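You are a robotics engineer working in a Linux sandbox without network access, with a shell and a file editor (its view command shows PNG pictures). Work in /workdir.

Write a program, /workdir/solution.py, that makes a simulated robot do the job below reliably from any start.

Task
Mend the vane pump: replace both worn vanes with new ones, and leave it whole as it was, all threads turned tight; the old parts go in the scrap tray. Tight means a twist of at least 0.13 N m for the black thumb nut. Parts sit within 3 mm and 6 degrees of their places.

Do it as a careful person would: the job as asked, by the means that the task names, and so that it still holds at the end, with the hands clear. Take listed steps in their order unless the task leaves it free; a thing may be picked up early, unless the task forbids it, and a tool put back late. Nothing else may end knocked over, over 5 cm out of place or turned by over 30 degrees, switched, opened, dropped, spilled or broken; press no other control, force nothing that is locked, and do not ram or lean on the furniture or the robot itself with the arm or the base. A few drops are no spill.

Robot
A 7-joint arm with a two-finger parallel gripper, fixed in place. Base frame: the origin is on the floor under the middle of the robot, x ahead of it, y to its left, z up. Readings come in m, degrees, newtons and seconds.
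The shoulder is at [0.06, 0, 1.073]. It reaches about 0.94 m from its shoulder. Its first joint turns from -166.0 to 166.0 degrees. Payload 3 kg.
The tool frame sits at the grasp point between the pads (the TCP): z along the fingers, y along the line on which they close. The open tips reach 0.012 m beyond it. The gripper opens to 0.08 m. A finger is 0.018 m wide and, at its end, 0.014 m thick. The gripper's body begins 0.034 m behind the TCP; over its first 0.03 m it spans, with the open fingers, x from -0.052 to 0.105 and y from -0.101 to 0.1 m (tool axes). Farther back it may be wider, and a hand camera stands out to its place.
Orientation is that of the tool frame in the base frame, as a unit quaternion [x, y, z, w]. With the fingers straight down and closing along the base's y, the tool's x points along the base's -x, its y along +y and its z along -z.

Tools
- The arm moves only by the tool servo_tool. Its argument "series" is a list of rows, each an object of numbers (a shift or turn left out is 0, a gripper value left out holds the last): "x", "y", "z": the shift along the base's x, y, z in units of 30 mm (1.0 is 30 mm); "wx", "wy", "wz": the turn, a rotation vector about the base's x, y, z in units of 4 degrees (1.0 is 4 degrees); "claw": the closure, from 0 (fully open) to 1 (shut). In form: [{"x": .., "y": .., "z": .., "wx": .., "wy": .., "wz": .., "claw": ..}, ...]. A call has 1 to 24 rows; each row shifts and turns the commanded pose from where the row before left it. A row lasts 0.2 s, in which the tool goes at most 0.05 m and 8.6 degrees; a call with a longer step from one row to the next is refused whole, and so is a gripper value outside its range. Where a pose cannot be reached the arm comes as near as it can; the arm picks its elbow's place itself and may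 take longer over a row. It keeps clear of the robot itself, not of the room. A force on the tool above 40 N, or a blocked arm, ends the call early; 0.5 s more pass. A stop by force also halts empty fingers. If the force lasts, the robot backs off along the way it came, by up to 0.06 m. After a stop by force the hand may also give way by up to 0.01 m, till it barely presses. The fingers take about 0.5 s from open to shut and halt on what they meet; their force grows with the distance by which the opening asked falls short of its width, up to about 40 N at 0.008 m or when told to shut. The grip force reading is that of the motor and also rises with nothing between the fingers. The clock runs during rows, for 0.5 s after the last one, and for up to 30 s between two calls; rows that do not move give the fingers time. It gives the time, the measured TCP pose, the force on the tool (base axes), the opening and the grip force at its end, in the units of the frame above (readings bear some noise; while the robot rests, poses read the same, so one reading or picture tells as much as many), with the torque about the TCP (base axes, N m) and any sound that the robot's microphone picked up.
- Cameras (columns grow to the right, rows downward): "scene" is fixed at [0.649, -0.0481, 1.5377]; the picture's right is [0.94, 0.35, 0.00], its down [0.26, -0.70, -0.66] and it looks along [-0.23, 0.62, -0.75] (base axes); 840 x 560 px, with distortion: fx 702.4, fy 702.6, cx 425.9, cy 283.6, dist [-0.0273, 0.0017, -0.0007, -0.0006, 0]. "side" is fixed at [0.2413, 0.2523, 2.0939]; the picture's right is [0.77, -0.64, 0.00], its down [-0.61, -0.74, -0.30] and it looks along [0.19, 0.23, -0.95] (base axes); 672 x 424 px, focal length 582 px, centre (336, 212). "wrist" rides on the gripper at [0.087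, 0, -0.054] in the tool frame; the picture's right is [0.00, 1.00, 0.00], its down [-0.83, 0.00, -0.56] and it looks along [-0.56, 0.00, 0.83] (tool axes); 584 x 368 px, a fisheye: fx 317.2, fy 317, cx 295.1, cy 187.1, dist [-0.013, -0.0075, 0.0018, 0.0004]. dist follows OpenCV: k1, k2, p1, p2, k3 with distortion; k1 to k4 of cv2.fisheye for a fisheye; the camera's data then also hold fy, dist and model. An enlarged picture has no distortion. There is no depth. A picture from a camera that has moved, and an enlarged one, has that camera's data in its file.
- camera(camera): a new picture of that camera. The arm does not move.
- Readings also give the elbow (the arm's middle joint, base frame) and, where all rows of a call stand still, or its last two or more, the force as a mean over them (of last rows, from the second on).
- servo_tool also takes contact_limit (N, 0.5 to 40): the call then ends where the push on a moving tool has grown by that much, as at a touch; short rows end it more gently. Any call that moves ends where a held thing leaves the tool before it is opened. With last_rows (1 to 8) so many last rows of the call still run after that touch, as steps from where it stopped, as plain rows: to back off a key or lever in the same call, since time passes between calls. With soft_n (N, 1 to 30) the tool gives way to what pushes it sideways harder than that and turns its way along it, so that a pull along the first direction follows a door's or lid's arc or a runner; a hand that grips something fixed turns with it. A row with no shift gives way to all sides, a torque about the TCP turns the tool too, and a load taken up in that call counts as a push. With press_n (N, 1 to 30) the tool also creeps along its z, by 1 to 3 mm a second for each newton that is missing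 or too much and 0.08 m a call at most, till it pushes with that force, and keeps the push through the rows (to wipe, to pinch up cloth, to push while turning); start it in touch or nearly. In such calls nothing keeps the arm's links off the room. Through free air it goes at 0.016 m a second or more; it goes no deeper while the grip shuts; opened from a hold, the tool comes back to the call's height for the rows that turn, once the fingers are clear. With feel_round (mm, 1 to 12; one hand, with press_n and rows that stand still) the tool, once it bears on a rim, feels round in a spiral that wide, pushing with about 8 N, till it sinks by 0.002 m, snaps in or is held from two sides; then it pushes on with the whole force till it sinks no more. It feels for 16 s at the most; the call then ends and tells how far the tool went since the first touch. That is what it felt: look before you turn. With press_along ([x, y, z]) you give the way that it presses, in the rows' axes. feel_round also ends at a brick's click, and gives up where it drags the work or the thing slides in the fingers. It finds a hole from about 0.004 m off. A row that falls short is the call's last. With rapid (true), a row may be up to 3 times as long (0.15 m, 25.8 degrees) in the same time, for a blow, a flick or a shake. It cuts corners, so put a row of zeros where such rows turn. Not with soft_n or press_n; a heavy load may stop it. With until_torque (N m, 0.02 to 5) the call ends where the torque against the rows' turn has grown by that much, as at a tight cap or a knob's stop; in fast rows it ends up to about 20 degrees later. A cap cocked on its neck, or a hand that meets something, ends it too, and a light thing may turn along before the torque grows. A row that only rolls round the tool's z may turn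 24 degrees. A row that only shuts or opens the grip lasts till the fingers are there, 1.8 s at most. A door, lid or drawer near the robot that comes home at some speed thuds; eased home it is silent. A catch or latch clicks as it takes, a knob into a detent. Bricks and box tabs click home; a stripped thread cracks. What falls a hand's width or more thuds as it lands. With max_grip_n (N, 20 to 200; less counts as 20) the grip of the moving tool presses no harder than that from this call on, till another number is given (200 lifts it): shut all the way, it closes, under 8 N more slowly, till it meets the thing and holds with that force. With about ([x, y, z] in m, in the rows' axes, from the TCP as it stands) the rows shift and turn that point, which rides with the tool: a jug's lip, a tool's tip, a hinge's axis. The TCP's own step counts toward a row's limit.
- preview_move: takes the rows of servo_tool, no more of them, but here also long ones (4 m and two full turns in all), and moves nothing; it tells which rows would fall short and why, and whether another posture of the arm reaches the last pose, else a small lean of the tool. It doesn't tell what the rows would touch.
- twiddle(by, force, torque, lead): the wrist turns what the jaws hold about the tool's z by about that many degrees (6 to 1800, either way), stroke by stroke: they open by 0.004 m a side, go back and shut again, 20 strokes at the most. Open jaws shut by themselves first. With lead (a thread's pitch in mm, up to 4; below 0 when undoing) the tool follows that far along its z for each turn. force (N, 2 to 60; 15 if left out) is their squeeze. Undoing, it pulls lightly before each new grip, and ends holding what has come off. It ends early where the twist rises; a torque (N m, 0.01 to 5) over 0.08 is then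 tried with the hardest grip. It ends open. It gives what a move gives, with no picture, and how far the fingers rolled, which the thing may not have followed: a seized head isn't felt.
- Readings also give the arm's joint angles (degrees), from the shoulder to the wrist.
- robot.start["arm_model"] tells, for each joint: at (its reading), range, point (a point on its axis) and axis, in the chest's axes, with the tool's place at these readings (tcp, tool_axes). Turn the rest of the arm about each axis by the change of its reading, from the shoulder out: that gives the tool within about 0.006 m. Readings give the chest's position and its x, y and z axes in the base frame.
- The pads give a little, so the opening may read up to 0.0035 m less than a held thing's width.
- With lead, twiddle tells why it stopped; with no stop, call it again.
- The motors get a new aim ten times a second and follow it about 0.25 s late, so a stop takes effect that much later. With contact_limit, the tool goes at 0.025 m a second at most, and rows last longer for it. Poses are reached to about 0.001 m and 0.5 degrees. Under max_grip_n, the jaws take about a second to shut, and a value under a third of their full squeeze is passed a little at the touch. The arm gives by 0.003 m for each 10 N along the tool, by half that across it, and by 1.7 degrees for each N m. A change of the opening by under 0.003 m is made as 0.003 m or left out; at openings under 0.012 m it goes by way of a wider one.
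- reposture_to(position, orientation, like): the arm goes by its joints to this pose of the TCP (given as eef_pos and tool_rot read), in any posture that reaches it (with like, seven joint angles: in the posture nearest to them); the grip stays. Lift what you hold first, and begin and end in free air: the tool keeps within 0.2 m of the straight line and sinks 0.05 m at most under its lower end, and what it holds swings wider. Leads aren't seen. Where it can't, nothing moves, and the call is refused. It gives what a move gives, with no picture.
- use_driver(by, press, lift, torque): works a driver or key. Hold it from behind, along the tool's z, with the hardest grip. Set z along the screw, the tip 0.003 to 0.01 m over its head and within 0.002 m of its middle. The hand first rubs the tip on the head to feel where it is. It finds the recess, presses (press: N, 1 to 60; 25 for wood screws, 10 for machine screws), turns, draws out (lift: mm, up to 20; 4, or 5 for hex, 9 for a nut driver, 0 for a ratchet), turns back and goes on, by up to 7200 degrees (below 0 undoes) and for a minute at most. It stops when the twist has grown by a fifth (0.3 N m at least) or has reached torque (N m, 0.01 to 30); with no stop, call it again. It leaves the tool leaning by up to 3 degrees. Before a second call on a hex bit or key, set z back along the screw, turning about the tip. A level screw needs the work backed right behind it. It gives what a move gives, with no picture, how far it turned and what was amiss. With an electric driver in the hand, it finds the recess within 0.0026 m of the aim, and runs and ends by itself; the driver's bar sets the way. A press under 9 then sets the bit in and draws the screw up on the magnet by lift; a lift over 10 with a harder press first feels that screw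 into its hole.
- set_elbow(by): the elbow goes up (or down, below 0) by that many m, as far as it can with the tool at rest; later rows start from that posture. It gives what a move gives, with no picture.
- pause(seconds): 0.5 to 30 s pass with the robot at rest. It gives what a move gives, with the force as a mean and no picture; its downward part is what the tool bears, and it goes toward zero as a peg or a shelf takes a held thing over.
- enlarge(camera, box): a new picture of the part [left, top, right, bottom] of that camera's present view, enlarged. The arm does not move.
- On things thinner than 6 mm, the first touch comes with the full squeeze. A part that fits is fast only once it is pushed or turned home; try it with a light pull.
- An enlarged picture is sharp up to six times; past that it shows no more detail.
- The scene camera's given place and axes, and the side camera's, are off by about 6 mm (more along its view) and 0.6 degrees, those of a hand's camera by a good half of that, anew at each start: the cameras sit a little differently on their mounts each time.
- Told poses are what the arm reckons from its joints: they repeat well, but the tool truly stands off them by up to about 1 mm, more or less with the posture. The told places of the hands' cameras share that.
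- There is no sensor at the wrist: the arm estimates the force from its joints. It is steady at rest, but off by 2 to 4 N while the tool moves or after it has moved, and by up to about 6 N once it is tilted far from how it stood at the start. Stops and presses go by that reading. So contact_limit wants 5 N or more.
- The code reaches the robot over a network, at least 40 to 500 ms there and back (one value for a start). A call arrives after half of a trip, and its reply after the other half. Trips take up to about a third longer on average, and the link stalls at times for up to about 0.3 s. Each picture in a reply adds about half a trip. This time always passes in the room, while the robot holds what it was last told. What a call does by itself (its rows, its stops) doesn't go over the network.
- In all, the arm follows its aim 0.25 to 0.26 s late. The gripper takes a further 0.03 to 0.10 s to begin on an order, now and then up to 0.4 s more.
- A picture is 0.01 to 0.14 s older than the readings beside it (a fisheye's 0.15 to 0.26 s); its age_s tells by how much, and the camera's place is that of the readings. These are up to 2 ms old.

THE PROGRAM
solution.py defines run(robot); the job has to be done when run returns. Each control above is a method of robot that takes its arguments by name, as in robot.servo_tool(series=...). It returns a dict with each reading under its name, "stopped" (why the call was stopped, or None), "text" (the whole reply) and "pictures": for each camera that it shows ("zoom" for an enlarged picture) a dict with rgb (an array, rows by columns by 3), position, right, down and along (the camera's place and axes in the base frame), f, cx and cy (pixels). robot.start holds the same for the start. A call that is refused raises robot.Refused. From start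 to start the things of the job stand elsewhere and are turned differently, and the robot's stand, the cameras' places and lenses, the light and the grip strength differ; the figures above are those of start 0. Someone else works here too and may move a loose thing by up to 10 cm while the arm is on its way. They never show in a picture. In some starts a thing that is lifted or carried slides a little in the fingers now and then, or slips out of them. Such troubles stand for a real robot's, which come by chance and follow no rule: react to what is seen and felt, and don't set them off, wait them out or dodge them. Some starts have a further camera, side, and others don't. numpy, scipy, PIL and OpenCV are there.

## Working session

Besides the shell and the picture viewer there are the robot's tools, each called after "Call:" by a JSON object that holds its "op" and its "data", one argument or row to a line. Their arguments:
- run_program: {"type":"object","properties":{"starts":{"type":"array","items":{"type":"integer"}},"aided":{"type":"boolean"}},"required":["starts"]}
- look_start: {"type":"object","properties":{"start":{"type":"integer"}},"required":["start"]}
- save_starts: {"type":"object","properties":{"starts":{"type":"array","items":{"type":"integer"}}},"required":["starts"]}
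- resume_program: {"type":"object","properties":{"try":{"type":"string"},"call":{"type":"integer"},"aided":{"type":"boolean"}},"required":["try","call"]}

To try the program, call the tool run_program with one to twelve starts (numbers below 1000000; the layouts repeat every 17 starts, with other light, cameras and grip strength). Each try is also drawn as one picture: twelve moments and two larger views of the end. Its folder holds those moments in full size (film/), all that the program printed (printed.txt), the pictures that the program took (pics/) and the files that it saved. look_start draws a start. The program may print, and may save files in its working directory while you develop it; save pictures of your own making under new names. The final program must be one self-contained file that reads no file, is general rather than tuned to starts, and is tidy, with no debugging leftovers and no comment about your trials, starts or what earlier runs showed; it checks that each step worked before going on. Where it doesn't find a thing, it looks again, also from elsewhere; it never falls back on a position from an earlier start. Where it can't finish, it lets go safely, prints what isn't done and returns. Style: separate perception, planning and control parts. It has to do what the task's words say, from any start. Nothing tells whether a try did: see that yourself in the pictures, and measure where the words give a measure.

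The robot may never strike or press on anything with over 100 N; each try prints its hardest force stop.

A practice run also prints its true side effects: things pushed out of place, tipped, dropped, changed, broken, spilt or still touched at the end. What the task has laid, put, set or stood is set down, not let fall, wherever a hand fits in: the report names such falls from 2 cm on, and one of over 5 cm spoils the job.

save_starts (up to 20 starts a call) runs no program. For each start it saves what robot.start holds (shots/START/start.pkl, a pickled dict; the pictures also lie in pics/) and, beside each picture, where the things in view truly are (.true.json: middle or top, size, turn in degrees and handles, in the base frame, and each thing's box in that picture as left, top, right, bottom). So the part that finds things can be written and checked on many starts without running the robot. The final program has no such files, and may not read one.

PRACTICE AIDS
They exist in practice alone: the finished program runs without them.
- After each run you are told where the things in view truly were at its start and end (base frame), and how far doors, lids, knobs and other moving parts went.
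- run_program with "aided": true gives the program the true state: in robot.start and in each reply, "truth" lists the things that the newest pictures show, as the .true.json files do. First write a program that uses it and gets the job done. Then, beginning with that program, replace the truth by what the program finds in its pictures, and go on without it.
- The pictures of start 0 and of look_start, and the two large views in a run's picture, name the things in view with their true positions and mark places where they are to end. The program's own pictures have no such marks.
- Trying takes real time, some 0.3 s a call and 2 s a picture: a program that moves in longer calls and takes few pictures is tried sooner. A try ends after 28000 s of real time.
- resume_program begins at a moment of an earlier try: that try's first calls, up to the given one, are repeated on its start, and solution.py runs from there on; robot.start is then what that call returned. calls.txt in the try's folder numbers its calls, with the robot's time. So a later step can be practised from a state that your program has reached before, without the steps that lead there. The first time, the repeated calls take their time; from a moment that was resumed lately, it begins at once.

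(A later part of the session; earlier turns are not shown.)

Call:
{"op": "run_program", "data": {
  "starts": [0,1,2,3,4,7,8,9],
  "aided": true
}}

```text
start 0: the program ran to its end; ended at 1193 s after 475 calls; force stops 0; side effects: none; picture: runs/013_start0/film.png
truly, at the start (base frame, m): stator ring middle [0.477, 0.548, 0.771], turned -45.0 degrees; end cover middle [0.477, 0.548, 0.795], turned -45.0 degrees; oil baffle middle [0.477, 0.548, 0.801], turned -45.0 degrees; new vane middle [0.72, 0.404, 0.759], turned -45.0 degrees; new vane middle [0.757, 0.367, 0.759], turned -45.0 degrees; black thumb nut middle [0.447, 0.578, 0.808], turned -45.0 degrees; black thumb nut middle [0.507, 0.518, 0.808], turned -45.0 degrees; scrap tray top [0.322, 0.787, 0.744], turned -13.0 degrees
truly, at the end (base frame, m): stator ring middle [0.477, 0.548, 0.771], turned -45.0 degrees; end cover middle [0.477, 0.548, 0.795], turned -45.0 degrees; oil baffle middle [0.478, 0.549, 0.801], turned -45.0 degrees; new vane middle [0.478, 0.531, 0.771], turned -45.0 degrees; new vane middle [0.46, 0.549, 0.771], turned -45.0 degrees; black thumb nut middle [0.447, 0.578, 0.808], turned 82.0 degrees; black thumb nut middle [0.507, 0.518, 0.808], turned 81.0 degrees; worn vane middle [0.345, 0.789, 0.759], turned 45.0 degrees; worn vane middle [0.304, 0.797, 0.759], turned -105.0 degrees; scrap tray top [0.322, 0.787, 0.744], turned -13.0 degrees; scrap tray middle [0.322, 0.787, 0.752], turned -13.0 degrees; vane pump leaflet middle [0.627, 0.842, 0.873], turned -44.0 degrees; wipes box middle [0.417, 1.153, 0.775], turned -49.0 degrees
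Trouble in the step 'see that a worn vane is still in the scrap tray': the arm did not get there (out of reach
The hand did not get clear: the arm did not get there (out of reach).
Not done: see that a worn vane is still in the scrap tray; see that the pump is whole.

start 1: the program ran to its end; ended at 1265 s after 511 calls; force stops 1, the hardest at 40 N; side effects: none; picture: runs/013_start1/film.png
truly, at the start (base frame, m): stator ring middle [0.477, 0.477, 0.771], turned -45.0 degrees; end cover middle [0.477, 0.477, 0.795], turned -45.0 degrees; oil baffle middle [0.477, 0.477, 0.801], turned -45.0 degrees; new vane middle [0.72, 0.333, 0.759], turned -45.0 degrees; new vane middle [0.757, 0.296, 0.759], turned -45.0 degrees; black thumb nut middle [0.448, 0.507, 0.808], turned -45.0 degrees; black thumb nut middle [0.507, 0.448, 0.808], turned -45.0 degrees; scrap tray top [0.341, 0.581, 0.744], turned -35.0 degrees; scrap tray middle [0.341, 0.581, 0.752], turned -35.0 degrees
truly, at the end (base frame, m): stator ring middle [0.477, 0.478, 0.771], turned -45.0 degrees; end cover middle [0.477, 0.478, 0.795], turned -45.0 degrees; oil baffle middle [0.477, 0.477, 0.801], turned -45.0 degrees; new vane middle [0.478, 0.46, 0.771], turned -45.0 degrees; new vane middle [0.46, 0.478, 0.771], turned -45.0 degrees; black thumb nut middle [0.447, 0.507, 0.808], turned 42.0 degrees; black thumb nut middle [0.507, 0.448, 0.808], turned 74.0 degrees; worn vane middle [0.357, 0.571, 0.759], turned -45.0 degrees; worn vane middle [0.324, 0.595, 0.759], turned -45.0 degrees; scrap tray top [0.341, 0.581, 0.744], turned -35.0 degrees; scrap tray middle [0.341, 0.581, 0.752], turned -35.0 degrees; vane pump leaflet middle [0.615, 0.776, 0.873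], turned -42.0 degrees
A thumb nut takes 0.13 N m.
A thumb nut takes 0.21 N m.
The pump is mended.

start 2: the program ran to its end; ended at 1362 s after 522 calls; force stops 0; side effects: none; picture: runs/013_start2/film.png
truly, at the start (base frame, m): stator ring middle [0.548, 0.477, 0.771], turned -45.0 degrees; end cover middle [0.548, 0.477, 0.795], turned -45.0 degrees; oil baffle middle [0.548, 0.477, 0.801], turned -45.0 degrees; new vane middle [0.791, 0.333, 0.759], turned -45.0 degrees; new vane middle [0.828, 0.296, 0.759], turned -45.0 degrees; black thumb nut middle [0.518, 0.507, 0.808], turned -45.0 degrees; black thumb nut middle [0.578, 0.448, 0.808], turned -45.0 degrees; scrap tray top [0.299, 0.649, 0.744], turned -25.0 degrees; scrap tray middle [0.299, 0.649, 0.752], turned -25.0 degrees
truly, at the end (base frame, m): stator ring middle [0.548, 0.477, 0.771], turned -45.0 degrees; end cover middle [0.548, 0.478, 0.795], turned -45.0 degrees; oil baffle middle [0.548, 0.477, 0.801], turned -45.0 degrees; new vane middle [0.549, 0.46, 0.771], turned 135.0 degrees; new vane middle [0.531, 0.478, 0.771], turned 135.0 degrees; black thumb nut middle [0.518, 0.507, 0.808], turned 27.0 degrees; black thumb nut middle [0.578, 0.448, 0.808], turned 83.0 degrees; worn vane middle [0.316, 0.64, 0.759], turned -45.0 degrees; worn vane middle [0.281, 0.657, 0.759], turned -45.0 degrees; scrap tray top [0.299, 0.649, 0.744], turned -25.0 degrees; vane pump leaflet middle [0.751, 0.649, 0.873], turned -59.0 degrees; scrap tray middle [0.299, 0.649, 0.752], turned -25.0 degrees
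A thumb nut takes 0.20 N m.
A thumb nut takes 0.25 N m.
The pump is mended.

start 3: the program ran to its end; ended at 1128 s after 480 calls; force stops 0; side effects: none; picture: runs/013_start3/film.png
truly, at the start (base frame, m): stator ring middle [0.513, 0.513, 0.771], turned -45.0 degrees; end cover middle [0.513, 0.513, 0.795], turned -45.0 degrees; oil baffle middle [0.513, 0.513, 0.801], turned -45.0 degrees; new vane middle [0.756, 0.368, 0.759], turned -45.0 degrees; new vane middle [0.793, 0.332, 0.759], turned -45.0 degrees; black thumb nut middle [0.483, 0.542, 0.808], turned -45.0 degrees; black thumb nut middle [0.542, 0.483, 0.808], turned -45.0 degrees; scrap tray top [0.349, 0.715, 0.744], turned -24.0 degrees
truly, at the end (base frame, m): stator ring middle [0.513, 0.512, 0.771], turned -45.0 degrees; end cover middle [0.512, 0.513, 0.795], turned -45.0 degrees; oil baffle middle [0.513, 0.513, 0.801], turned -45.0 degrees; new vane middle [0.513, 0.495, 0.771], turned 135.0 degrees; new vane middle [0.496, 0.514, 0.771], turned -45.0 degrees; black thumb nut middle [0.483, 0.542, 0.808], turned 50.0 degrees; black thumb nut middle [0.542, 0.483, 0.808], turned 51.0 degrees; worn vane middle [0.331, 0.722, 0.759], turned -44.0 degrees; worn vane middle [0.367, 0.707, 0.759], turned -45.0 degrees; scrap tray top [0.349, 0.715, 0.744], turned -24.0 degrees; vane pump leaflet middle [0.663, 0.759, 0.873], turned -39.0 degrees; scrap tray middle [0.349, 0.715, 0.752], turned -24.0 degrees
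A thumb nut takes 0.17 N m.
A thumb nut takes 0.24 N m.
The pump is mended.

start 4: the program ran to its end; ended at 1414 s after 602 calls; force stops 0; side effects: none; picture: runs/013_start4/film.png
truly, at the start (base frame, m): stator ring middle [0.477, 0.548, 0.771], turned -45.0 degrees; end cover middle [0.477, 0.548, 0.795], turned -45.0 degrees; oil baffle middle [0.477, 0.548, 0.801], turned -45.0 degrees; new vane middle [0.72, 0.404, 0.759], turned -45.0 degrees; new vane middle [0.757, 0.367, 0.759], turned -45.0 degrees; black thumb nut middle [0.447, 0.578, 0.808], turned -45.0 degrees; black thumb nut middle [0.507, 0.518, 0.808], turned -45.0 degrees; scrap tray top [0.324, 0.739, 0.744], turned -39.0 degrees; scrap tray middle [0.324, 0.739, 0.752], turned -39.0 degrees
truly, at the end (base frame, m): stator ring middle [0.477, 0.548, 0.771], turned 135.0 degrees; end cover middle [0.477, 0.548, 0.795], turned -45.0 degrees; oil baffle middle [0.478, 0.548, 0.801], turned -45.0 degrees; new vane middle [0.46, 0.549, 0.771], turned -45.0 degrees; new vane middle [0.478, 0.531, 0.771], turned 135.0 degrees; black thumb nut middle [0.447, 0.578, 0.808], turned 28.0 degrees; black thumb nut middle [0.507, 0.518, 0.808], turned 62.0 degrees; worn vane middle [0.309, 0.753, 0.759], turned 15.0 degrees; worn vane middle [0.341, 0.728, 0.759], turned -45.0 degrees; scrap tray top [0.324, 0.739, 0.744], turned -39.0 degrees; vane pump leaflet middle [0.674, 0.75, 0.873], turned -45.0 degrees; scrap tray middle [0.324, 0.739, 0.752], turned -39.0 degrees
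A thumb nut takes 0.15 N m.
A thumb nut takes 0.20 N m.
The pump is mended.

start 7: the program ran to its end; ended at 1284 s after 574 calls; force stops 0; side effects: none; picture: runs/013_start7/film.png
truly, at the start (base frame, m): stator ring middle [0.548, 0.477, 0.771], turned -45.0 degrees; end cover middle [0.548, 0.477, 0.795], turned -45.0 degrees; oil baffle middle [0.548, 0.477, 0.801], turned -45.0 degrees; new vane middle [0.791, 0.333, 0.759], turned -45.0 degrees; new vane middle [0.828, 0.296, 0.759], turned -45.0 degrees; black thumb nut middle [0.518, 0.507, 0.808], turned -45.0 degrees; black thumb nut middle [0.578, 0.448, 0.808], turned -45.0 degrees; scrap tray top [0.347, 0.615, 0.744], turned -14.0 degrees
truly, at the end (base frame, m): stator ring middle [0.548, 0.477, 0.771], turned -45.0 degrees; end cover middle [0.548, 0.477, 0.795], turned -45.0 degrees; oil baffle middle [0.548, 0.478, 0.801], turned -45.0 degrees; new vane middle [0.549, 0.46, 0.771], turned -45.0 degrees; new vane middle [0.531, 0.478, 0.771], turned -45.0 degrees; black thumb nut middle [0.518, 0.507, 0.808], turned 26.0 degrees; black thumb nut middle [0.578, 0.448, 0.808], turned 22.0 degrees; worn vane middle [0.367, 0.609, 0.759], turned -45.0 degrees; worn vane middle [0.328, 0.619, 0.759], turned -45.0 degrees; scrap tray top [0.347, 0.615, 0.744], turned -14.0 degrees; vane pump leaflet middle [0.678, 0.688, 0.873], turned -44.0 degrees; scrap tray middle [0.347, 0.615, 0.752], turned -14.0 degrees
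A thumb nut takes 0.26 N m.
A thumb nut takes 0.26 N m.
The pump is mended.

start 8: the program ran to its end; ended at 1139 s after 483 calls; force stops 0; side effects: none; picture: runs/013_start8/film.png
truly, at the start (base frame, m): stator ring middle [0.336, 0.477, 0.771], turned -45.0 degrees; end cover middle [0.336, 0.477, 0.795], turned -45.0 degrees; oil baffle middle [0.336, 0.477, 0.801], turned -45.0 degrees; new vane middle [0.579, 0.333, 0.759], turned -45.0 degrees; new vane middle [0.616, 0.296, 0.759], turned -45.0 degrees; black thumb nut middle [0.306, 0.507, 0.808], turned -45.0 degrees; black thumb nut middle [0.366, 0.448, 0.808], turned -45.0 degrees; scrap tray top [0.173, 0.742, 0.744], turned -45.0 degrees; scrap tray middle [0.173, 0.742, 0.752], turned -45.0 degrees
truly, at the end (base frame, m): stator ring middle [0.336, 0.477, 0.771], turned -45.0 degrees; end cover middle [0.336, 0.477, 0.795], turned -45.0 degrees; oil baffle middle [0.336, 0.477, 0.801], turned -46.0 degrees; new vane middle [0.319, 0.478, 0.771], turned -45.0 degrees; new vane middle [0.337, 0.46, 0.771], turned -45.0 degrees; black thumb nut middle [0.306, 0.507, 0.808], turned 20.0 degrees; black thumb nut middle [0.366, 0.448, 0.808], turned 48.0 degrees; worn vane middle [0.188, 0.73, 0.759], turned -75.0 degrees; worn vane middle [0.16, 0.756, 0.759], turned -45.0 degrees; scrap tray top [0.173, 0.742, 0.744], turned -45.0 degrees; vane pump leaflet middle [0.483, 0.596, 0.873], turned -45.0 degrees; scrap tray middle [0.173, 0.742, 0.752], turned -45.0 degrees
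A thumb nut takes 0.19 N m.
A thumb nut takes 0.20 N m.
The pump is mended.

start 9: the program ran to its end; ended at 1560 s after 634 calls; force stops 0; side effects: none; picture: runs/013_start9/film.png
truly, at the start (base frame, m): stator ring middle [0.407, 0.407, 0.771], turned -45.0 degrees; end cover middle [0.407, 0.407, 0.795], turned -45.0 degrees; oil baffle middle [0.407, 0.407, 0.801], turned -45.0 degrees; new vane middle [0.65, 0.262, 0.759], turned -45.0 degrees; new vane middle [0.687, 0.226, 0.759], turned -45.0 degrees; black thumb nut middle [0.377, 0.436, 0.808], turned -45.0 degrees; black thumb nut middle [0.436, 0.377, 0.808], turned -45.0 degrees; scrap tray top [0.243, 0.698, 0.744], turned -62.0 degrees; scrap tray middle [0.243, 0.698, 0.752], turned -62.0 degrees
truly, at the end (base frame, m): stator ring middle [0.407, 0.406, 0.771], turned -45.0 degrees; end cover middle [0.406, 0.406, 0.795], turned -45.0 degrees; oil baffle middle [0.406, 0.407, 0.801], turned -45.0 degrees; new vane middle [0.39, 0.408, 0.771], turned -45.0 degrees; new vane middle [0.407, 0.39, 0.771], turned -44.0 degrees; black thumb nut middle [0.377, 0.436, 0.808], turned 54.0 degrees; black thumb nut middle [0.436, 0.377, 0.808], turned 29.0 degrees; worn vane middle [0.235, 0.716, 0.759], turned -45.0 degrees; worn vane middle [0.253, 0.682, 0.759], turned -45.0 degrees; scrap tray top [0.243, 0.699, 0.744], turned -62.0 degrees; vane pump leaflet middle [0.574, 0.674, 0.873], turned -50.0 degrees; scrap tray middle [0.243, 0.699, 0.752], turned -62.0 degrees
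A thumb nut takes 0.20 N m.
A thumb nut takes 0.20 N m.
The pump is mended.
```

```bash
cd /workdir && wc -l src/* && cat mk.sh && cat src/70_job*
```

```text
   10 src/00_head.py
  251 src/10_geometry.py
  130 src/20_models.py
  233 src/30_vision.py
  159 src/40_bench.py
  302 src/50_planning.py
  140 src/60_control.py
  487 src/70_job.py
 1712 total
#!/bin/bash
# mk.sh [dev files...]: builds solution.py
cd /workdir; cat src/*.py "$@" > solution.py; python -m py_compile solution.py && wc -l solution.py


# ======================================================================================
# Skills: looking, carrying and turning, each with its checks
# ======================================================================================

class Worker:
    """Puts perception, planning and control together."""

    SURE_SCORE, FAIR_SCORE = 0.6, 0.42
    GRIP_FORCE, NUT_GRIP_FORCE, HARDEST_GRIP = 30, 25, 200
    STROKE, NUT_OPENING, PITCH = 264.0, 32.0, 1.0

    def __init__(self, robot):
        self.arm, self.bench = Arm(robot), Bench()
        self.thing = self.grasp = None

    @property
    def planner(self):
        return Planner(self.bench, self.arm.shoulder)

    @property
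    def load(self):
        return apply(self.grasp.hold, self.thing.kind.shape.skin[::7]) if self.thing else NO_POINTS

    # ---- Moving about

    def hover(self, tool):
        return self.planner.raised(self.bench.relief(self.thing), tool, self.load)

    def travel(self, target, gap=None):
        self.arm.follow(self.planner.route(self.bench.relief(self.thing), self.arm.tool, target, self.load), gap)

    def rise(self):
        """Lifts the hand straight up till it is clear; tells whether it got there."""
        return not self.arm.feel_to(self.hover(shifted(self.arm.tool, 5 * Z)), 20, 5.0)

    def above_pump(self, height, roll=ROLL_MIDDLE):
        return fingers_down(height * Z, self.planner.yaw_for_roll(np.zeros(3), roll))

    def straighten_arm(self):
        """Brings the elbow back up, high above the bench, if it has wandered to one side."""
        if abs(self.arm.joints[2]) > 25 or abs(self.arm.joints[4]) > 70:
            self.arm.follow([pose([*place(self.arm.tool)[:2], 260.0], self.arm.tool[:3, :3])])
            target = self.above_pump(260.0)
            self.arm.reposture(target, self.planner.posture(target))

    # ---- Looking

    def distant_views(self):
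        """Views of the whole bench: those of the start, then new ones with the arm swung aside."""
        arm = self.arm
        for name, picture in arm.robot.start["pictures"].items():
            if name != "wrist":
                yield View(picture, inverse(arm.origin) @ camera_pose(picture))
        for degrees in (-25, -25, 75):
            pivot, tool = pose(arm.shoulder), shifted(arm.tool, Z * (arm.shoulder - place(arm.tool))[2])
            arm.follow([pivot @ flat(0, 0, 0, degrees * share) @ inverse(pivot) @ tool for share in (0, 0.3, 0.6, 1)])
            yield arm.fixed_view("scene")
            yield arm.view()

    def find_pump(self):
        """Sets the work frame on the pump and calibrates the hand camera on it."""
        arm = self.arm
        for view in self.distant_views():
            guess, value = spot_pump(view, arm.shoulder[2] + np.arange(-520, -120, 20))
            if value < self.FAIR_SCORE:
                continue
            arm.move_origin(guess)
            self.travel(self.above_pump(max(arm.tool[2, 3], 280.0), 90), FULL_OPENING)
            views = []
            for roll, aside in ((90, 40), (0, -40), (-90, 40), (-180, -40)):
                self.travel(shifted(self.above_pump(150.0, roll), aside * X))
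                views.append(arm.view(25 * Z, 105))
            pump, error = calibrate(views, np.eye(4))
            for view in views:
                view.frame = view.frame @ error
            if min(score(WHOLE_PUMP, [view], pump) for view in views) > self.SURE_SCORE:
                arm.move_origin(pump)
                excess = self.feel_baffle_height()
                arm.move_origin(pose(excess * Z))
                arm.camera_error = error @ pose(excess * views[0].frame[2, :3])
                return
        raise Trouble("the pump is not to be seen")

    def feel_baffle_height(self):
        """How much higher than expected the shut fingertips meet the baffle's top."""
        touching = BAFFLE_Z + 7 + 12
        self.travel(self.above_pump(touching + 22), 0.0)
        heights = [np.inf]
        while self.arm.feel_to(self.above_pump(touching - 14), 6, 2.0) and len(heights) < 5:
            heights.append(self.arm.tool[2, 3])
            self.arm.follow([self.above_pump(heights[-1] + 4)])
            if abs(heights[-1] - heights[-2]) < 0.6:
                self.arm.follow([self.above_pump(touching + 30)])
                return np.mean(heights[-2:]) - touching
        raise Trouble("the baffle's top is not to be felt")

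    def survey(self):
        """Three wide views of the bench from high up."""
        views, shoulder = [], self.arm.shoulder * [1, 1, 0]
        for degrees in (-22, 0, 22):
            spot = shoulder + turn(Z, degrees) @ (50 * unit(shoulder) - shoulder) + 290 * Z
            self.travel(pose(spot, tool_rotation(pitched(15), self.planner.yaw_for_roll(spot, 0))), FULL_OPENING)
            views.append(self.arm.view())
        return views

    def look(self, target, radius):
        """Views of a place from two sides."""
        views, relief = [], self.bench.relief(self.thing)
        for tool in self.planner.viewpoints(relief, self.arm.tool, target, max(150, 2 * radius), 2, self.load):
            self.travel(tool, None if self.thing else FULL_OPENING)
            views.append(self.arm.view(target, radius))
        return views

    def ready_for(self, thing, views):
        """Tells the views what may hide the thing."""
        surface = self.bench.surface(thing)
        for view in views:
            view.hide_behind(np.vstack([surface, view.fingers]))
        return views

    def inspect(self, thing, guess):
        """The thing's pose near a guess, and its score, from a close look."""
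        views = self.ready_for(thing, self.look(place(guess), thing.kind.shape.radius + 25))
        if not views:
            return guess, 0.0
        best = self.bench.fit(thing.kind, views, guess)
        if best[1] < self.SURE_SCORE + 0.1:
            found = self.bench.search(thing, views, place(guess), 25, 2, [guess, best[0]])
            best = max([best, *found], key=lambda pair: pair[1])
        return best

    def guesses(self, thing, views):
        """Poses at which the thing may be: where it was, then ever further afield."""
        def seen_in(zone_views, centre, radius):
            found = self.bench.search(thing, self.ready_for(thing, zone_views), centre, radius, 2) if zone_views else []
            return [frame for frame, value in found if value > 0.3]

        if views:
            yield from seen_in(views, np.zeros(3), 420)
        last = np.zeros(3) if thing.pose is None else place(thing.pose) * [1, 1, 0]
        if thing.pose is not None:
            yield thing.pose
            yield from seen_in(self.look(last + 20 * Z, 135), last, 135)
        zones = [np.array([x, y, 0.0]) for x in (-300, -100, 100, 300) for y in (-130, 70)]
        for centre in sorted(zones, key=lambda zone: np.linalg.norm(zone - last)):
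            yield from seen_in(self.look(centre, 135), centre, 135)

    def locate(self, thing, views=()):
        """Makes sure of where the thing is."""
        if thing.sure:
            return
        best, best_score = None, 0.0
        for looks, guess in enumerate(self.guesses(thing, views)):
            frame, value = self.inspect(thing, guess)
            if value > best_score:
                best, best_score = frame, value
            if best_score > max(self.SURE_SCORE - 0.05 * looks, self.FAIR_SCORE):
                break
        if best_score < self.FAIR_SCORE:
            raise Trouble(f"the {thing.kind.name} is not to be seen")
        thing.pose, thing.sure = best, True

    # ---- Carrying

    def pick(self, thing, grasp):
        arm, before = self.arm, backed_off(grasp.tool, grasp.back)
        hover = self.hover(before)
        self.travel(hover, grasp.opening)
        arm.settle(hover)
        thing.sure = False
        touched = (grasp.back > 0 and arm.feel_to(before, 8)) or arm.feel_to(grasp.tool, 8)
        if touched and arm.error(grasp.tool)[0] > 3:
            raise Trouble("something is in the way of the fingers")
        if not touched:
            arm.settle(grasp.tool)
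        off = place(inverse(arm.tool) @ grasp.tool) * [1, 0, 1]
        arm.grip(self.GRIP_FORCE)
        if not arm.holds(grasp.width):
            arm.open(grasp.opening)
            raise Trouble("the fingers missed it")
        self.thing, self.grasp, arm.width_held = thing, grasp._replace(hold=shifted(grasp.hold, off)), grasp.width
        start = arm.tool
        if not self.rise():
            arm.feel_to(start, 8)
            self.release()
            raise Trouble("it does not come free")

    def release(self):
        thing, grasp = self.thing, self.grasp
        thing.pose, self.thing, self.grasp = self.arm.tool @ grasp.hold, None, None
        self.arm.open(grasp.opening)
        self.rise()

    def put(self, tool):
        """Sets the held thing down where the tool's pose brings it."""
        arm = self.arm
        self.travel(self.hover(tool))
        if not arm.feel_to(shifted(tool, 6 * Z), 7):
            arm.feel_to(shifted(tool, -6 * Z), 6, 2.0)
        if arm.tool[2, 3] > tool[2, 3] + 10:
            self.bench.mat[Relief.cells(apply(tool, self.load))] = False
            raise Trouble("something lies where it was to be put")
        self.release()

    def insert(self, goal):
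        """Lowers the held thing on to its studs or into its slot, feeling round wherever it catches."""
        arm, light = self.arm, self.thing.kind.shape.radius < 20
        target = goal @ inverse(self.grasp.hold)
        hover = self.hover(target)
        self.travel(hover)
        arm.settle(hover)

        def height():
            return arm.tool[2, 3] - target[2, 3]

        for width in (2, 3, 3, 4, 5):
            arm.feel_to(shifted(arm.tool, -Z * (height() + 2.5)), *((6, 2.0) if light else (8, 3.0)))
            caught = height()
            if caught < 1.5:
                break
            arm.feel_round(width, 6 if light else 8)
            if height() < 1.5 or (caught < 4.5 and height() > caught - 0.5):
                break
        if height() > 4.5:
            raise Trouble("it does not go in")
        self.release()

    def recover(self):
        """Gets the hand empty and clear after a trouble, setting down what it still holds."""
        arm = self.arm
        for attempt in range(6):
            try:
                if not self.thing:
                    self.rise()
                elif not arm.width_held:
                    self.release()
                elif attempt < 4:
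                    self.rise()
                    self.thing.pose, grasps = arm.tool @ self.grasp.hold, [self.grasp._replace(tool=arm.tool)]
                    plan = self.planner.to_upright(self.thing, grasps) or self.planner.to_elsewhere(self.thing, grasps)
                    if not plan:
                        continue
                    self.put(plan[1])
                else:
                    arm.feel_to(shifted(arm.tool, -Z * arm.tool[2, 3]), 8)
                    self.release()
                return
            except (Trouble, arm.robot.Refused) as trouble:
                print(f"Trouble while letting go: {trouble}.")

    # ---- Turning a nut

    def stroke_start(self, nut, way):
        """Brings the open fingers round the nut, with the wrist wound back for a stroke that way (1 undoes)."""
        spot = np.array([np.sign(nut.pose[0, 3]) * STUD_X, 0.0, NUT_Z + (15.0 if way > 0 else 16.2)])
        start = fingers_down(spot, self.planner.yaw_for_roll(spot, ROLL_MIDDLE + way * self.STROKE / 2))
        hover = self.hover(start)
        self.travel(hover, self.NUT_OPENING + 4)
        self.arm.settle(hover)
        nut.sure = False
        if self.arm.feel_to(start, 8):
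            raise Trouble("something is in the way of the fingers")
        self.arm.settle(start)
        return start

    def strokes(self, start, turns):
        """Turns the nut between the fingers by at least so many turns (above 0 undoes), following its thread."""
        arm, way = self.arm, np.sign(turns)
        for stroke in range(int(np.ceil(abs(turns) * 360 / self.STROKE))):
            press = 1.2 if way < 0 and stroke < 2 else 0.0
            force = self.HARDEST_GRIP if way > 0 and stroke == 0 else self.NUT_GRIP_FORCE
            lead = way * self.PITCH * self.STROKE / 360
            forth = arm.rows(arm.tool, start, 30.0) + [arm.claw(0), arm.row(-press * Z)]
            stopped = arm.servo(forth + arm.roll_rows(way * self.STROKE, lead), max_grip_n=force)
            held = arm.holds(NUT.grip[1])
            if stopped or not held:
                arm.open(self.NUT_OPENING)
                raise Trouble(stopped or "the nut is not between the fingers")
            if arm.servo([arm.claw(self.NUT_OPENING)] + arm.roll_rows(-way * self.STROKE, press - lead)):
                raise Trouble("the hand was stopped while it turned")

    def tighten(self, start):
        """Turns the nut on with the hardest grip, in which it slips once tight, and gives the torque that this takes."""
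        arm, degrees, count = self.arm, -6.0, 12
        arm.settle(start)
        idle = arm.twist(degrees, count)
        arm.servo(arm.roll_rows(-degrees * (count + 4)))
        arm.grip(self.HARDEST_GRIP)
        arm.twist(4 * degrees, 1)
        loaded = arm.twist(degrees, count)
        arm.open(self.NUT_OPENING)
        return loaded - idle


# ======================================================================================
# The job: a list of steps, each repeated till its result is seen
# ======================================================================================

class Job(Worker):
    """Each step looks at how things stand, and either finds its work done (True) or takes it further."""

    ROUNDS = 12
    NUT_TRAVEL, TIGHT, VANE_X = 6.3, 0.15, 12.85
    PLAY = (3, 3, 2)

    def __init__(self, robot):
        super().__init__(robot)
        self.nut_seats = [flat(side * STUD_X, 0, NUT_Z) for side in (1, -1)]
        self.vane_seats = [flat(side * self.VANE_X, ROTOR_Y, VANE_Z) for side in (1, -1)]
        self.part_seats = [pose(height * Z) for height in (RING_Z, COVER_Z, BAFFLE_Z)]
        self.nuts = [Thing(NUT, seat) for seat in self.nut_seats]
        self.worn = [Thing(WORN_VANE, seat, sure=False) for seat in self.vane_seats]
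        self.parts = [Thing(kind, seat) for kind, seat in zip((RING, COVER, BAFFLE), self.part_seats)]
        self.tray, self.rack, self.new = Thing(TRAY), Thing(RACK), [Thing(NEW_VANE), Thing(NEW_VANE)]
        self.torques = {}

    def steps(self):
        yield "find the pump", self.meet_pump, ()
        yield "find the scrap tray and the new vanes", self.take_stock, ()
        for nut, seat in zip(self.nuts, self.nut_seats):
            yield "take a thumb nut off", self.take_off_nut, (nut, seat)
        for part in reversed(self.parts):
            yield f"take the {part.kind.name} off", self.take_off, (part,)
        for vane, seat in zip(self.worn, self.vane_seats):
            yield "put a worn vane in the scrap tray", self.scrap, (vane, seat)
        for vane, seat in zip(self.new, self.vane_seats):
            yield "put a new vane in the rotor", self.fit_vane, (vane, seat)
        for part, seat in zip(self.parts, self.part_seats):
            yield f"put the {part.kind.name} back", self.fit_ring if part.kind is RING else self.fit, (part, seat)
        for nut, seat in zip(self.nuts, self.nut_seats):
            yield "screw a thumb nut on tight", self.screw_on, (nut, seat)
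        for vane, seat in zip(self.worn, self.vane_seats):
            yield "see that a worn vane is still in the scrap tray", self.check_scrap, (vane, seat)
        yield "see that the pump is whole", self.check_pump, ()

    def run(self):
        steps = list(self.steps())
        while steps and self.achieve(*steps[0]):
            steps.pop(0)
        try:
            self.arm.follow([shifted(self.arm.tool, Z * max(0.0, 220 - self.arm.tool[2, 3]))], FULL_OPENING)
        except Trouble as trouble:
            print(f"The hand did not get clear: {trouble}.")
        print("Not done: " + "; ".join(name for name, _, _ in steps) + "." if steps else "The pump is mended.")

    def achieve(self, name, step, arguments):
        for _ in range(self.ROUNDS):
            try:
                self.straighten_arm()
                if step(*arguments):
                    return True
            except (Trouble, self.arm.robot.Refused) as trouble:
                print(f"Trouble in the step '{name}': {trouble}.")
                self.recover()
        return False

    def meet_pump(self):
        self.find_pump()
        self.bench.things = [Thing(BASE, np.eye(4)), *self.nuts, *self.worn, *self.parts, self.tray, self.rack, *self.new]
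        return True

    def take_stock(self):
        views = self.survey()
        self.bench.map_ground(self.ready_for(None, views), self.arm.shoulder)
        self.locate(self.tray, views)
        self.locate(self.rack, views)
        self.bench.map_ground(self.ready_for(None, views), self.arm.shoulder)
        close = self.look(place(self.rack.pose), RACK.shape.radius + 15)
        for vane in self.new:
            found = self.bench.search(vane, self.ready_for(vane, close), place(self.rack.pose), 50, 1)
            vane.pose = found[0][0] if found and found[0][1] > self.FAIR_SCORE else self.rack.pose
        return True

    def move_to_mat(self, thing):
        plan = self.planner.to_mat(thing)
        if not plan:
            thing.sure = False
            raise Trouble(f"the {thing.kind.name} cannot be taken as it lies")
        self.pick(thing, plan[0])
        self.put(plan[1])

    def take_off(self, thing):
        self.locate(thing)
        if self.bench.is_on_another(thing):
            self.move_to_mat(thing)
        thing.sure = False
        return True

    def take_off_nut(self, nut, seat):
        self.locate(nut)
        if nut.is_at(seat, [3, 3, self.NUT_TRAVEL + 2], 10):
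            turns = (NUT_Z + self.NUT_TRAVEL - nut.pose[2, 3]) / self.PITCH
            self.strokes(self.stroke_start(nut, 1), max(turns, 0) + 0.8)
            nut.pose, nut.sure = shifted(seat, self.NUT_TRAVEL * Z), True
            self.rise()
        return self.take_off(nut)

    def in_tray(self, vane):
        points = apply(inverse(self.tray.pose) @ vane.pose, vane.kind.shape.hull)
        return (np.abs(points[:, :2]) < [64, 49]).all() and points[:, 2].min() < 0

    def scrap(self, vane, seat):
        self.locate(vane)
        if vane.is_at(seat):
            vane.pose = seat
        self.tray.sure = False
        self.locate(self.tray)
        if self.in_tray(vane):
            return True
        plan = self.planner.to_tray(vane, self.tray)
        if plan:
            self.pick(vane, plan[0])
            self.put(plan[1])
        else:
            self.move_to_mat(vane)
        return False

    def check_scrap(self, vane, seat):
        vane.sure = False
        return self.scrap(vane, seat)

    def fit(self, thing, seat, play=PLAY):
        self.locate(thing)
        if thing.is_at(seat, play, 5):
            thing.pose = seat
            return True
        plan = self.planner.to_seat(thing, seat)
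        if plan:
            self.pick(thing, plan[0])
            self.insert(plan[1])
        else:
            self.move_to_mat(thing)
        return False

    def fit_vane(self, vane, seat):
        return self.fit(vane, shifted(seat, 1.3 * np.sign(seat[0, 3]) * X), (7, 2, 2.5))

    def fit_ring(self, ring, seat):
        """The ring only goes over vanes that stand in the rotor and are pushed home."""
        if not self.bench.is_on_another(ring):
            if not all(self.fit_vane(*pair) for pair in zip(self.new, self.vane_seats)) or not self.close_vanes():
                return False
        return self.fit(ring, seat)

    def close_vanes(self):
        """Pinches both vanes towards the shaft, so that the ring goes over them."""
        arm = self.arm
        for vane in self.new:
            vane.sure = False
        tool = min((fingers_down((0, ROTOR_Y - 4.5, 43), yaw) for yaw in (-90, 90)), key=self.planner.strain)
        self.travel(self.hover(tool), 64.0)
        if arm.feel_to(tool, 8):
            raise Trouble("something is in the way of the fingers")
        arm.grip(20)
        span = arm.gap
        arm.open(56.0)
        self.rise()
        for vane, seat in zip(self.new, self.vane_seats):
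            vane.pose = seat
        return 40.5 < span < 43.8

    def screw_on(self, nut, seat):
        self.locate(nut)
        if not nut.is_at(seat, [3, 3, self.NUT_TRAVEL + 2], 8):
            self.fit(nut, shifted(seat, self.NUT_TRAVEL * Z))
            return False
        left = nut.pose[2, 3] - NUT_Z
        if left < 1.3 and self.torques.get(nut, 0) > self.TIGHT:
            nut.pose = seat
            return True
        start = self.stroke_start(nut, -1)
        self.strokes(start, -(max(left, 0) / self.PITCH + 1.2))
        self.torques[nut] = self.tighten(start)
        print(f"A thumb nut takes {self.torques[nut]:.2f} N m.")
        nut.pose = seat
        self.rise()
        return False

    def check_pump(self):
        views = self.look(30 * Z, 100)
        return bool(views) and score(WHOLE_PUMP, views, refine(WHOLE_PUMP, views, np.eye(4), [1] * 6)) > self.SURE_SCORE


def run(robot):
    Job(robot).run()
```

```bash
cd /workdir && cat src/60_control* src/00_head*
```

```text
# ======================================================================================
# Control: moving the arm, gripping and taking pictures
# ======================================================================================

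class Trouble(Exception):
    """A step did not go as planned."""


class Arm:
    """The robot's tools, in terms of poses in the work frame."""

    STILL = {"x": 0.0}

    def __init__(self, robot):
        self.robot = robot
        self.origin, self.camera_error = np.eye(4), np.eye(4)
        self.lens = robot.start["pictures"]["wrist"]
        self.width_held = None
        self._read(robot.start)

    def _read(self, reply):
        self.reply = reply
        tool = pose(1000.0 * np.array(reply["eef_pos"]), Rotation.from_quat(reply["tool_rot"]).as_matrix())
        self.tool, self.gap = inverse(self.origin) @ tool, 1000.0 * reply["finger_gap"]
        self.joints = np.array(reply["joint angles"])

    @property
    def shoulder(self):
        offset = np.array(self.robot.start["arm_model"]["point"][1]) @ np.array(self.robot.start["chest axes"])
        return apply(inverse(self.origin), 1000.0 * (np.array(self.robot.start["chest position"]) + offset))

    def move_origin(self, frame):
        self.origin = self.origin @ frame
        self._read(self.reply)

    def row(self, shift=(0, 0, 0), rotation=(0, 0, 0)):
        values = np.concatenate([self.origin[:3, :3] @ shift / 30.0, self.origin[:3, :3] @ rotation / 4.0])
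        return dict(zip(("x", "y", "z", "wx", "wy", "wz"), map(float, values)))

    def rows(self, start, target, step):
        shift, rotation = difference(target, start)
        count = 1 + int(max(np.linalg.norm(shift) / step, np.linalg.norm(rotation) / 8.4))
        return [self.row(shift / count, rotation / count)] * count

    @staticmethod
    def claw(gap):
        return {"claw": float(1.0 - gap / FULL_OPENING)}

    def servo(self, rows, **options):
        """Runs the rows and tells why they were stopped, if they were. A lost load is a trouble."""
        for first in range(0, len(rows), 24):
            self._read(self.robot.servo_tool(series=rows[first:first + 24], **options))
            stopped = self.reply["stopped"]
            if self.width_held and ("left the tool" in (stopped or "") or not self.holds(self.width_held)):
                self.width_held = None
                raise Trouble("it slipped out of the fingers")
            if stopped:
                return stopped
        return None

    def holds(self, width):
        return max(width - 5.0, 0.4 * width) < self.gap < width + 3.0

    def error(self, target):
        return [np.linalg.norm(part) for part in difference(target, self.tool)]

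    def follow(self, poses, gap=None):
        """Moves through free air along the poses."""
        rows = [row for start, end in zip([self.tool, *poses], poses) for row in self.rows(start, end, 30.0)]
        if gap is not None and abs(gap - self.gap) > 1:
            risen = len(self.rows(self.tool, poses[0], 30.0))
            rows.insert(risen + 1, self.claw(gap))
        stopped = self.servo(rows + [self.STILL])
        if stopped or max(self.error(poses[-1])) > 5:
            raise Trouble(f"the arm did not get there ({stopped or 'out of reach'})")

    def settle(self, target):
        """Takes out what is left of the error after a move."""
        for _ in range(3):
            shift, rotation = difference(target, self.tool)
            if np.abs(shift).max() < 0.8 and np.linalg.norm(rotation) < 0.6:
                break
            self.servo(self.rows(np.eye(4), nudge(0.75 * np.concatenate([shift, rotation])), 30.0))

    def feel_to(self, target, limit, step=4.0):
        """Moves straight towards the target till something pushes back; tells whether something did."""
        return bool(self.servo(self.rows(self.tool, target, step), contact_limit=limit))

    def feel_round(self, width, force):
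        self.servo([self.STILL] * 4, press_n=force, feel_round=width)

    def grip(self, force):
        self.servo([self.claw(0)] + [self.STILL] * 2, max_grip_n=force)

    def open(self, gap):
        self.width_held = None
        self.servo([self.claw(gap), self.STILL])

    def roll_rows(self, degrees, rise=0.0):
        count = int(np.ceil(abs(degrees) / 24.0))
        return [self.row(Z * rise / count, Z * degrees / count)] * count

    def twist(self, degrees, count):
        """The mean torque about the vertical over so many small turns."""
        torques = []
        for _ in range(count):
            if self.servo(self.roll_rows(degrees)):
                raise Trouble("the hand was stopped while it turned")
            torques.append(self.reply["ft_torque"][2])
        return float(np.mean(torques))

    def reposture(self, target, posture):
        """Goes to the pose with the elbow up."""
        tool = self.origin @ target
        azimuth = heading(self.origin[:3, :3] @ (posture.wrist - self.shoulder))
        self._read(self.robot.reposture_to(
            position=(place(tool) / 1000.0).tolist(), orientation=Rotation.from_matrix(tool[:3, :3]).as_quat().tolist(),
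            like=[azimuth, 30.0, 0.0, 100.0, posture.twist, posture.bend, posture.roll]))

    def fixed_view(self, camera):
        picture = self.robot.camera(camera=camera)["pictures"][camera]
        return View(picture, inverse(self.origin) @ camera_pose(picture))

    def view(self, target=None, radius=None):
        """A picture from the hand camera: of the ball of that radius around the target, or of all that it sees."""
        size = np.array(self.lens["rgb"].shape[1::-1])
        low, high = np.zeros(2), size
        if target is not None:
            sight = apply(inverse(self.tool), target) - CAMERA_PLACE
            aside = unit(np.array([sight @ Y, sight @ np.cross(CAMERA_AXIS, Y)]))
            middle = aside * self.lens["f"] * np.radians(angle_between(sight, CAMERA_AXIS))
            half = np.clip(self.lens["f"] * radius / np.linalg.norm(sight), 60, size.min() / 2)
            middle = np.clip(middle + [self.lens["cx"], self.lens["cy"]], half, size - half)
            low, high = middle - half, middle + half
        picture = self.robot.enlarge(camera="wrist", box=[int(v) for v in (*low, *high)])["pictures"]["zoom"]
        view = View(picture, inverse(self.origin) @ camera_pose(picture) @ self.camera_error)
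        view.fingers = apply(self.tool, both_fingers(self.gap, FINGER_SKIN))
        return view
"""Mends the vane pump: takes it apart, swaps the two worn vanes for new ones and builds it up again."""

from collections import namedtuple
from functools import cached_property
from itertools import product

import cv2
import numpy as np
from scipy.spatial import ConvexHull
from scipy.spatial.transform import Rotation
```

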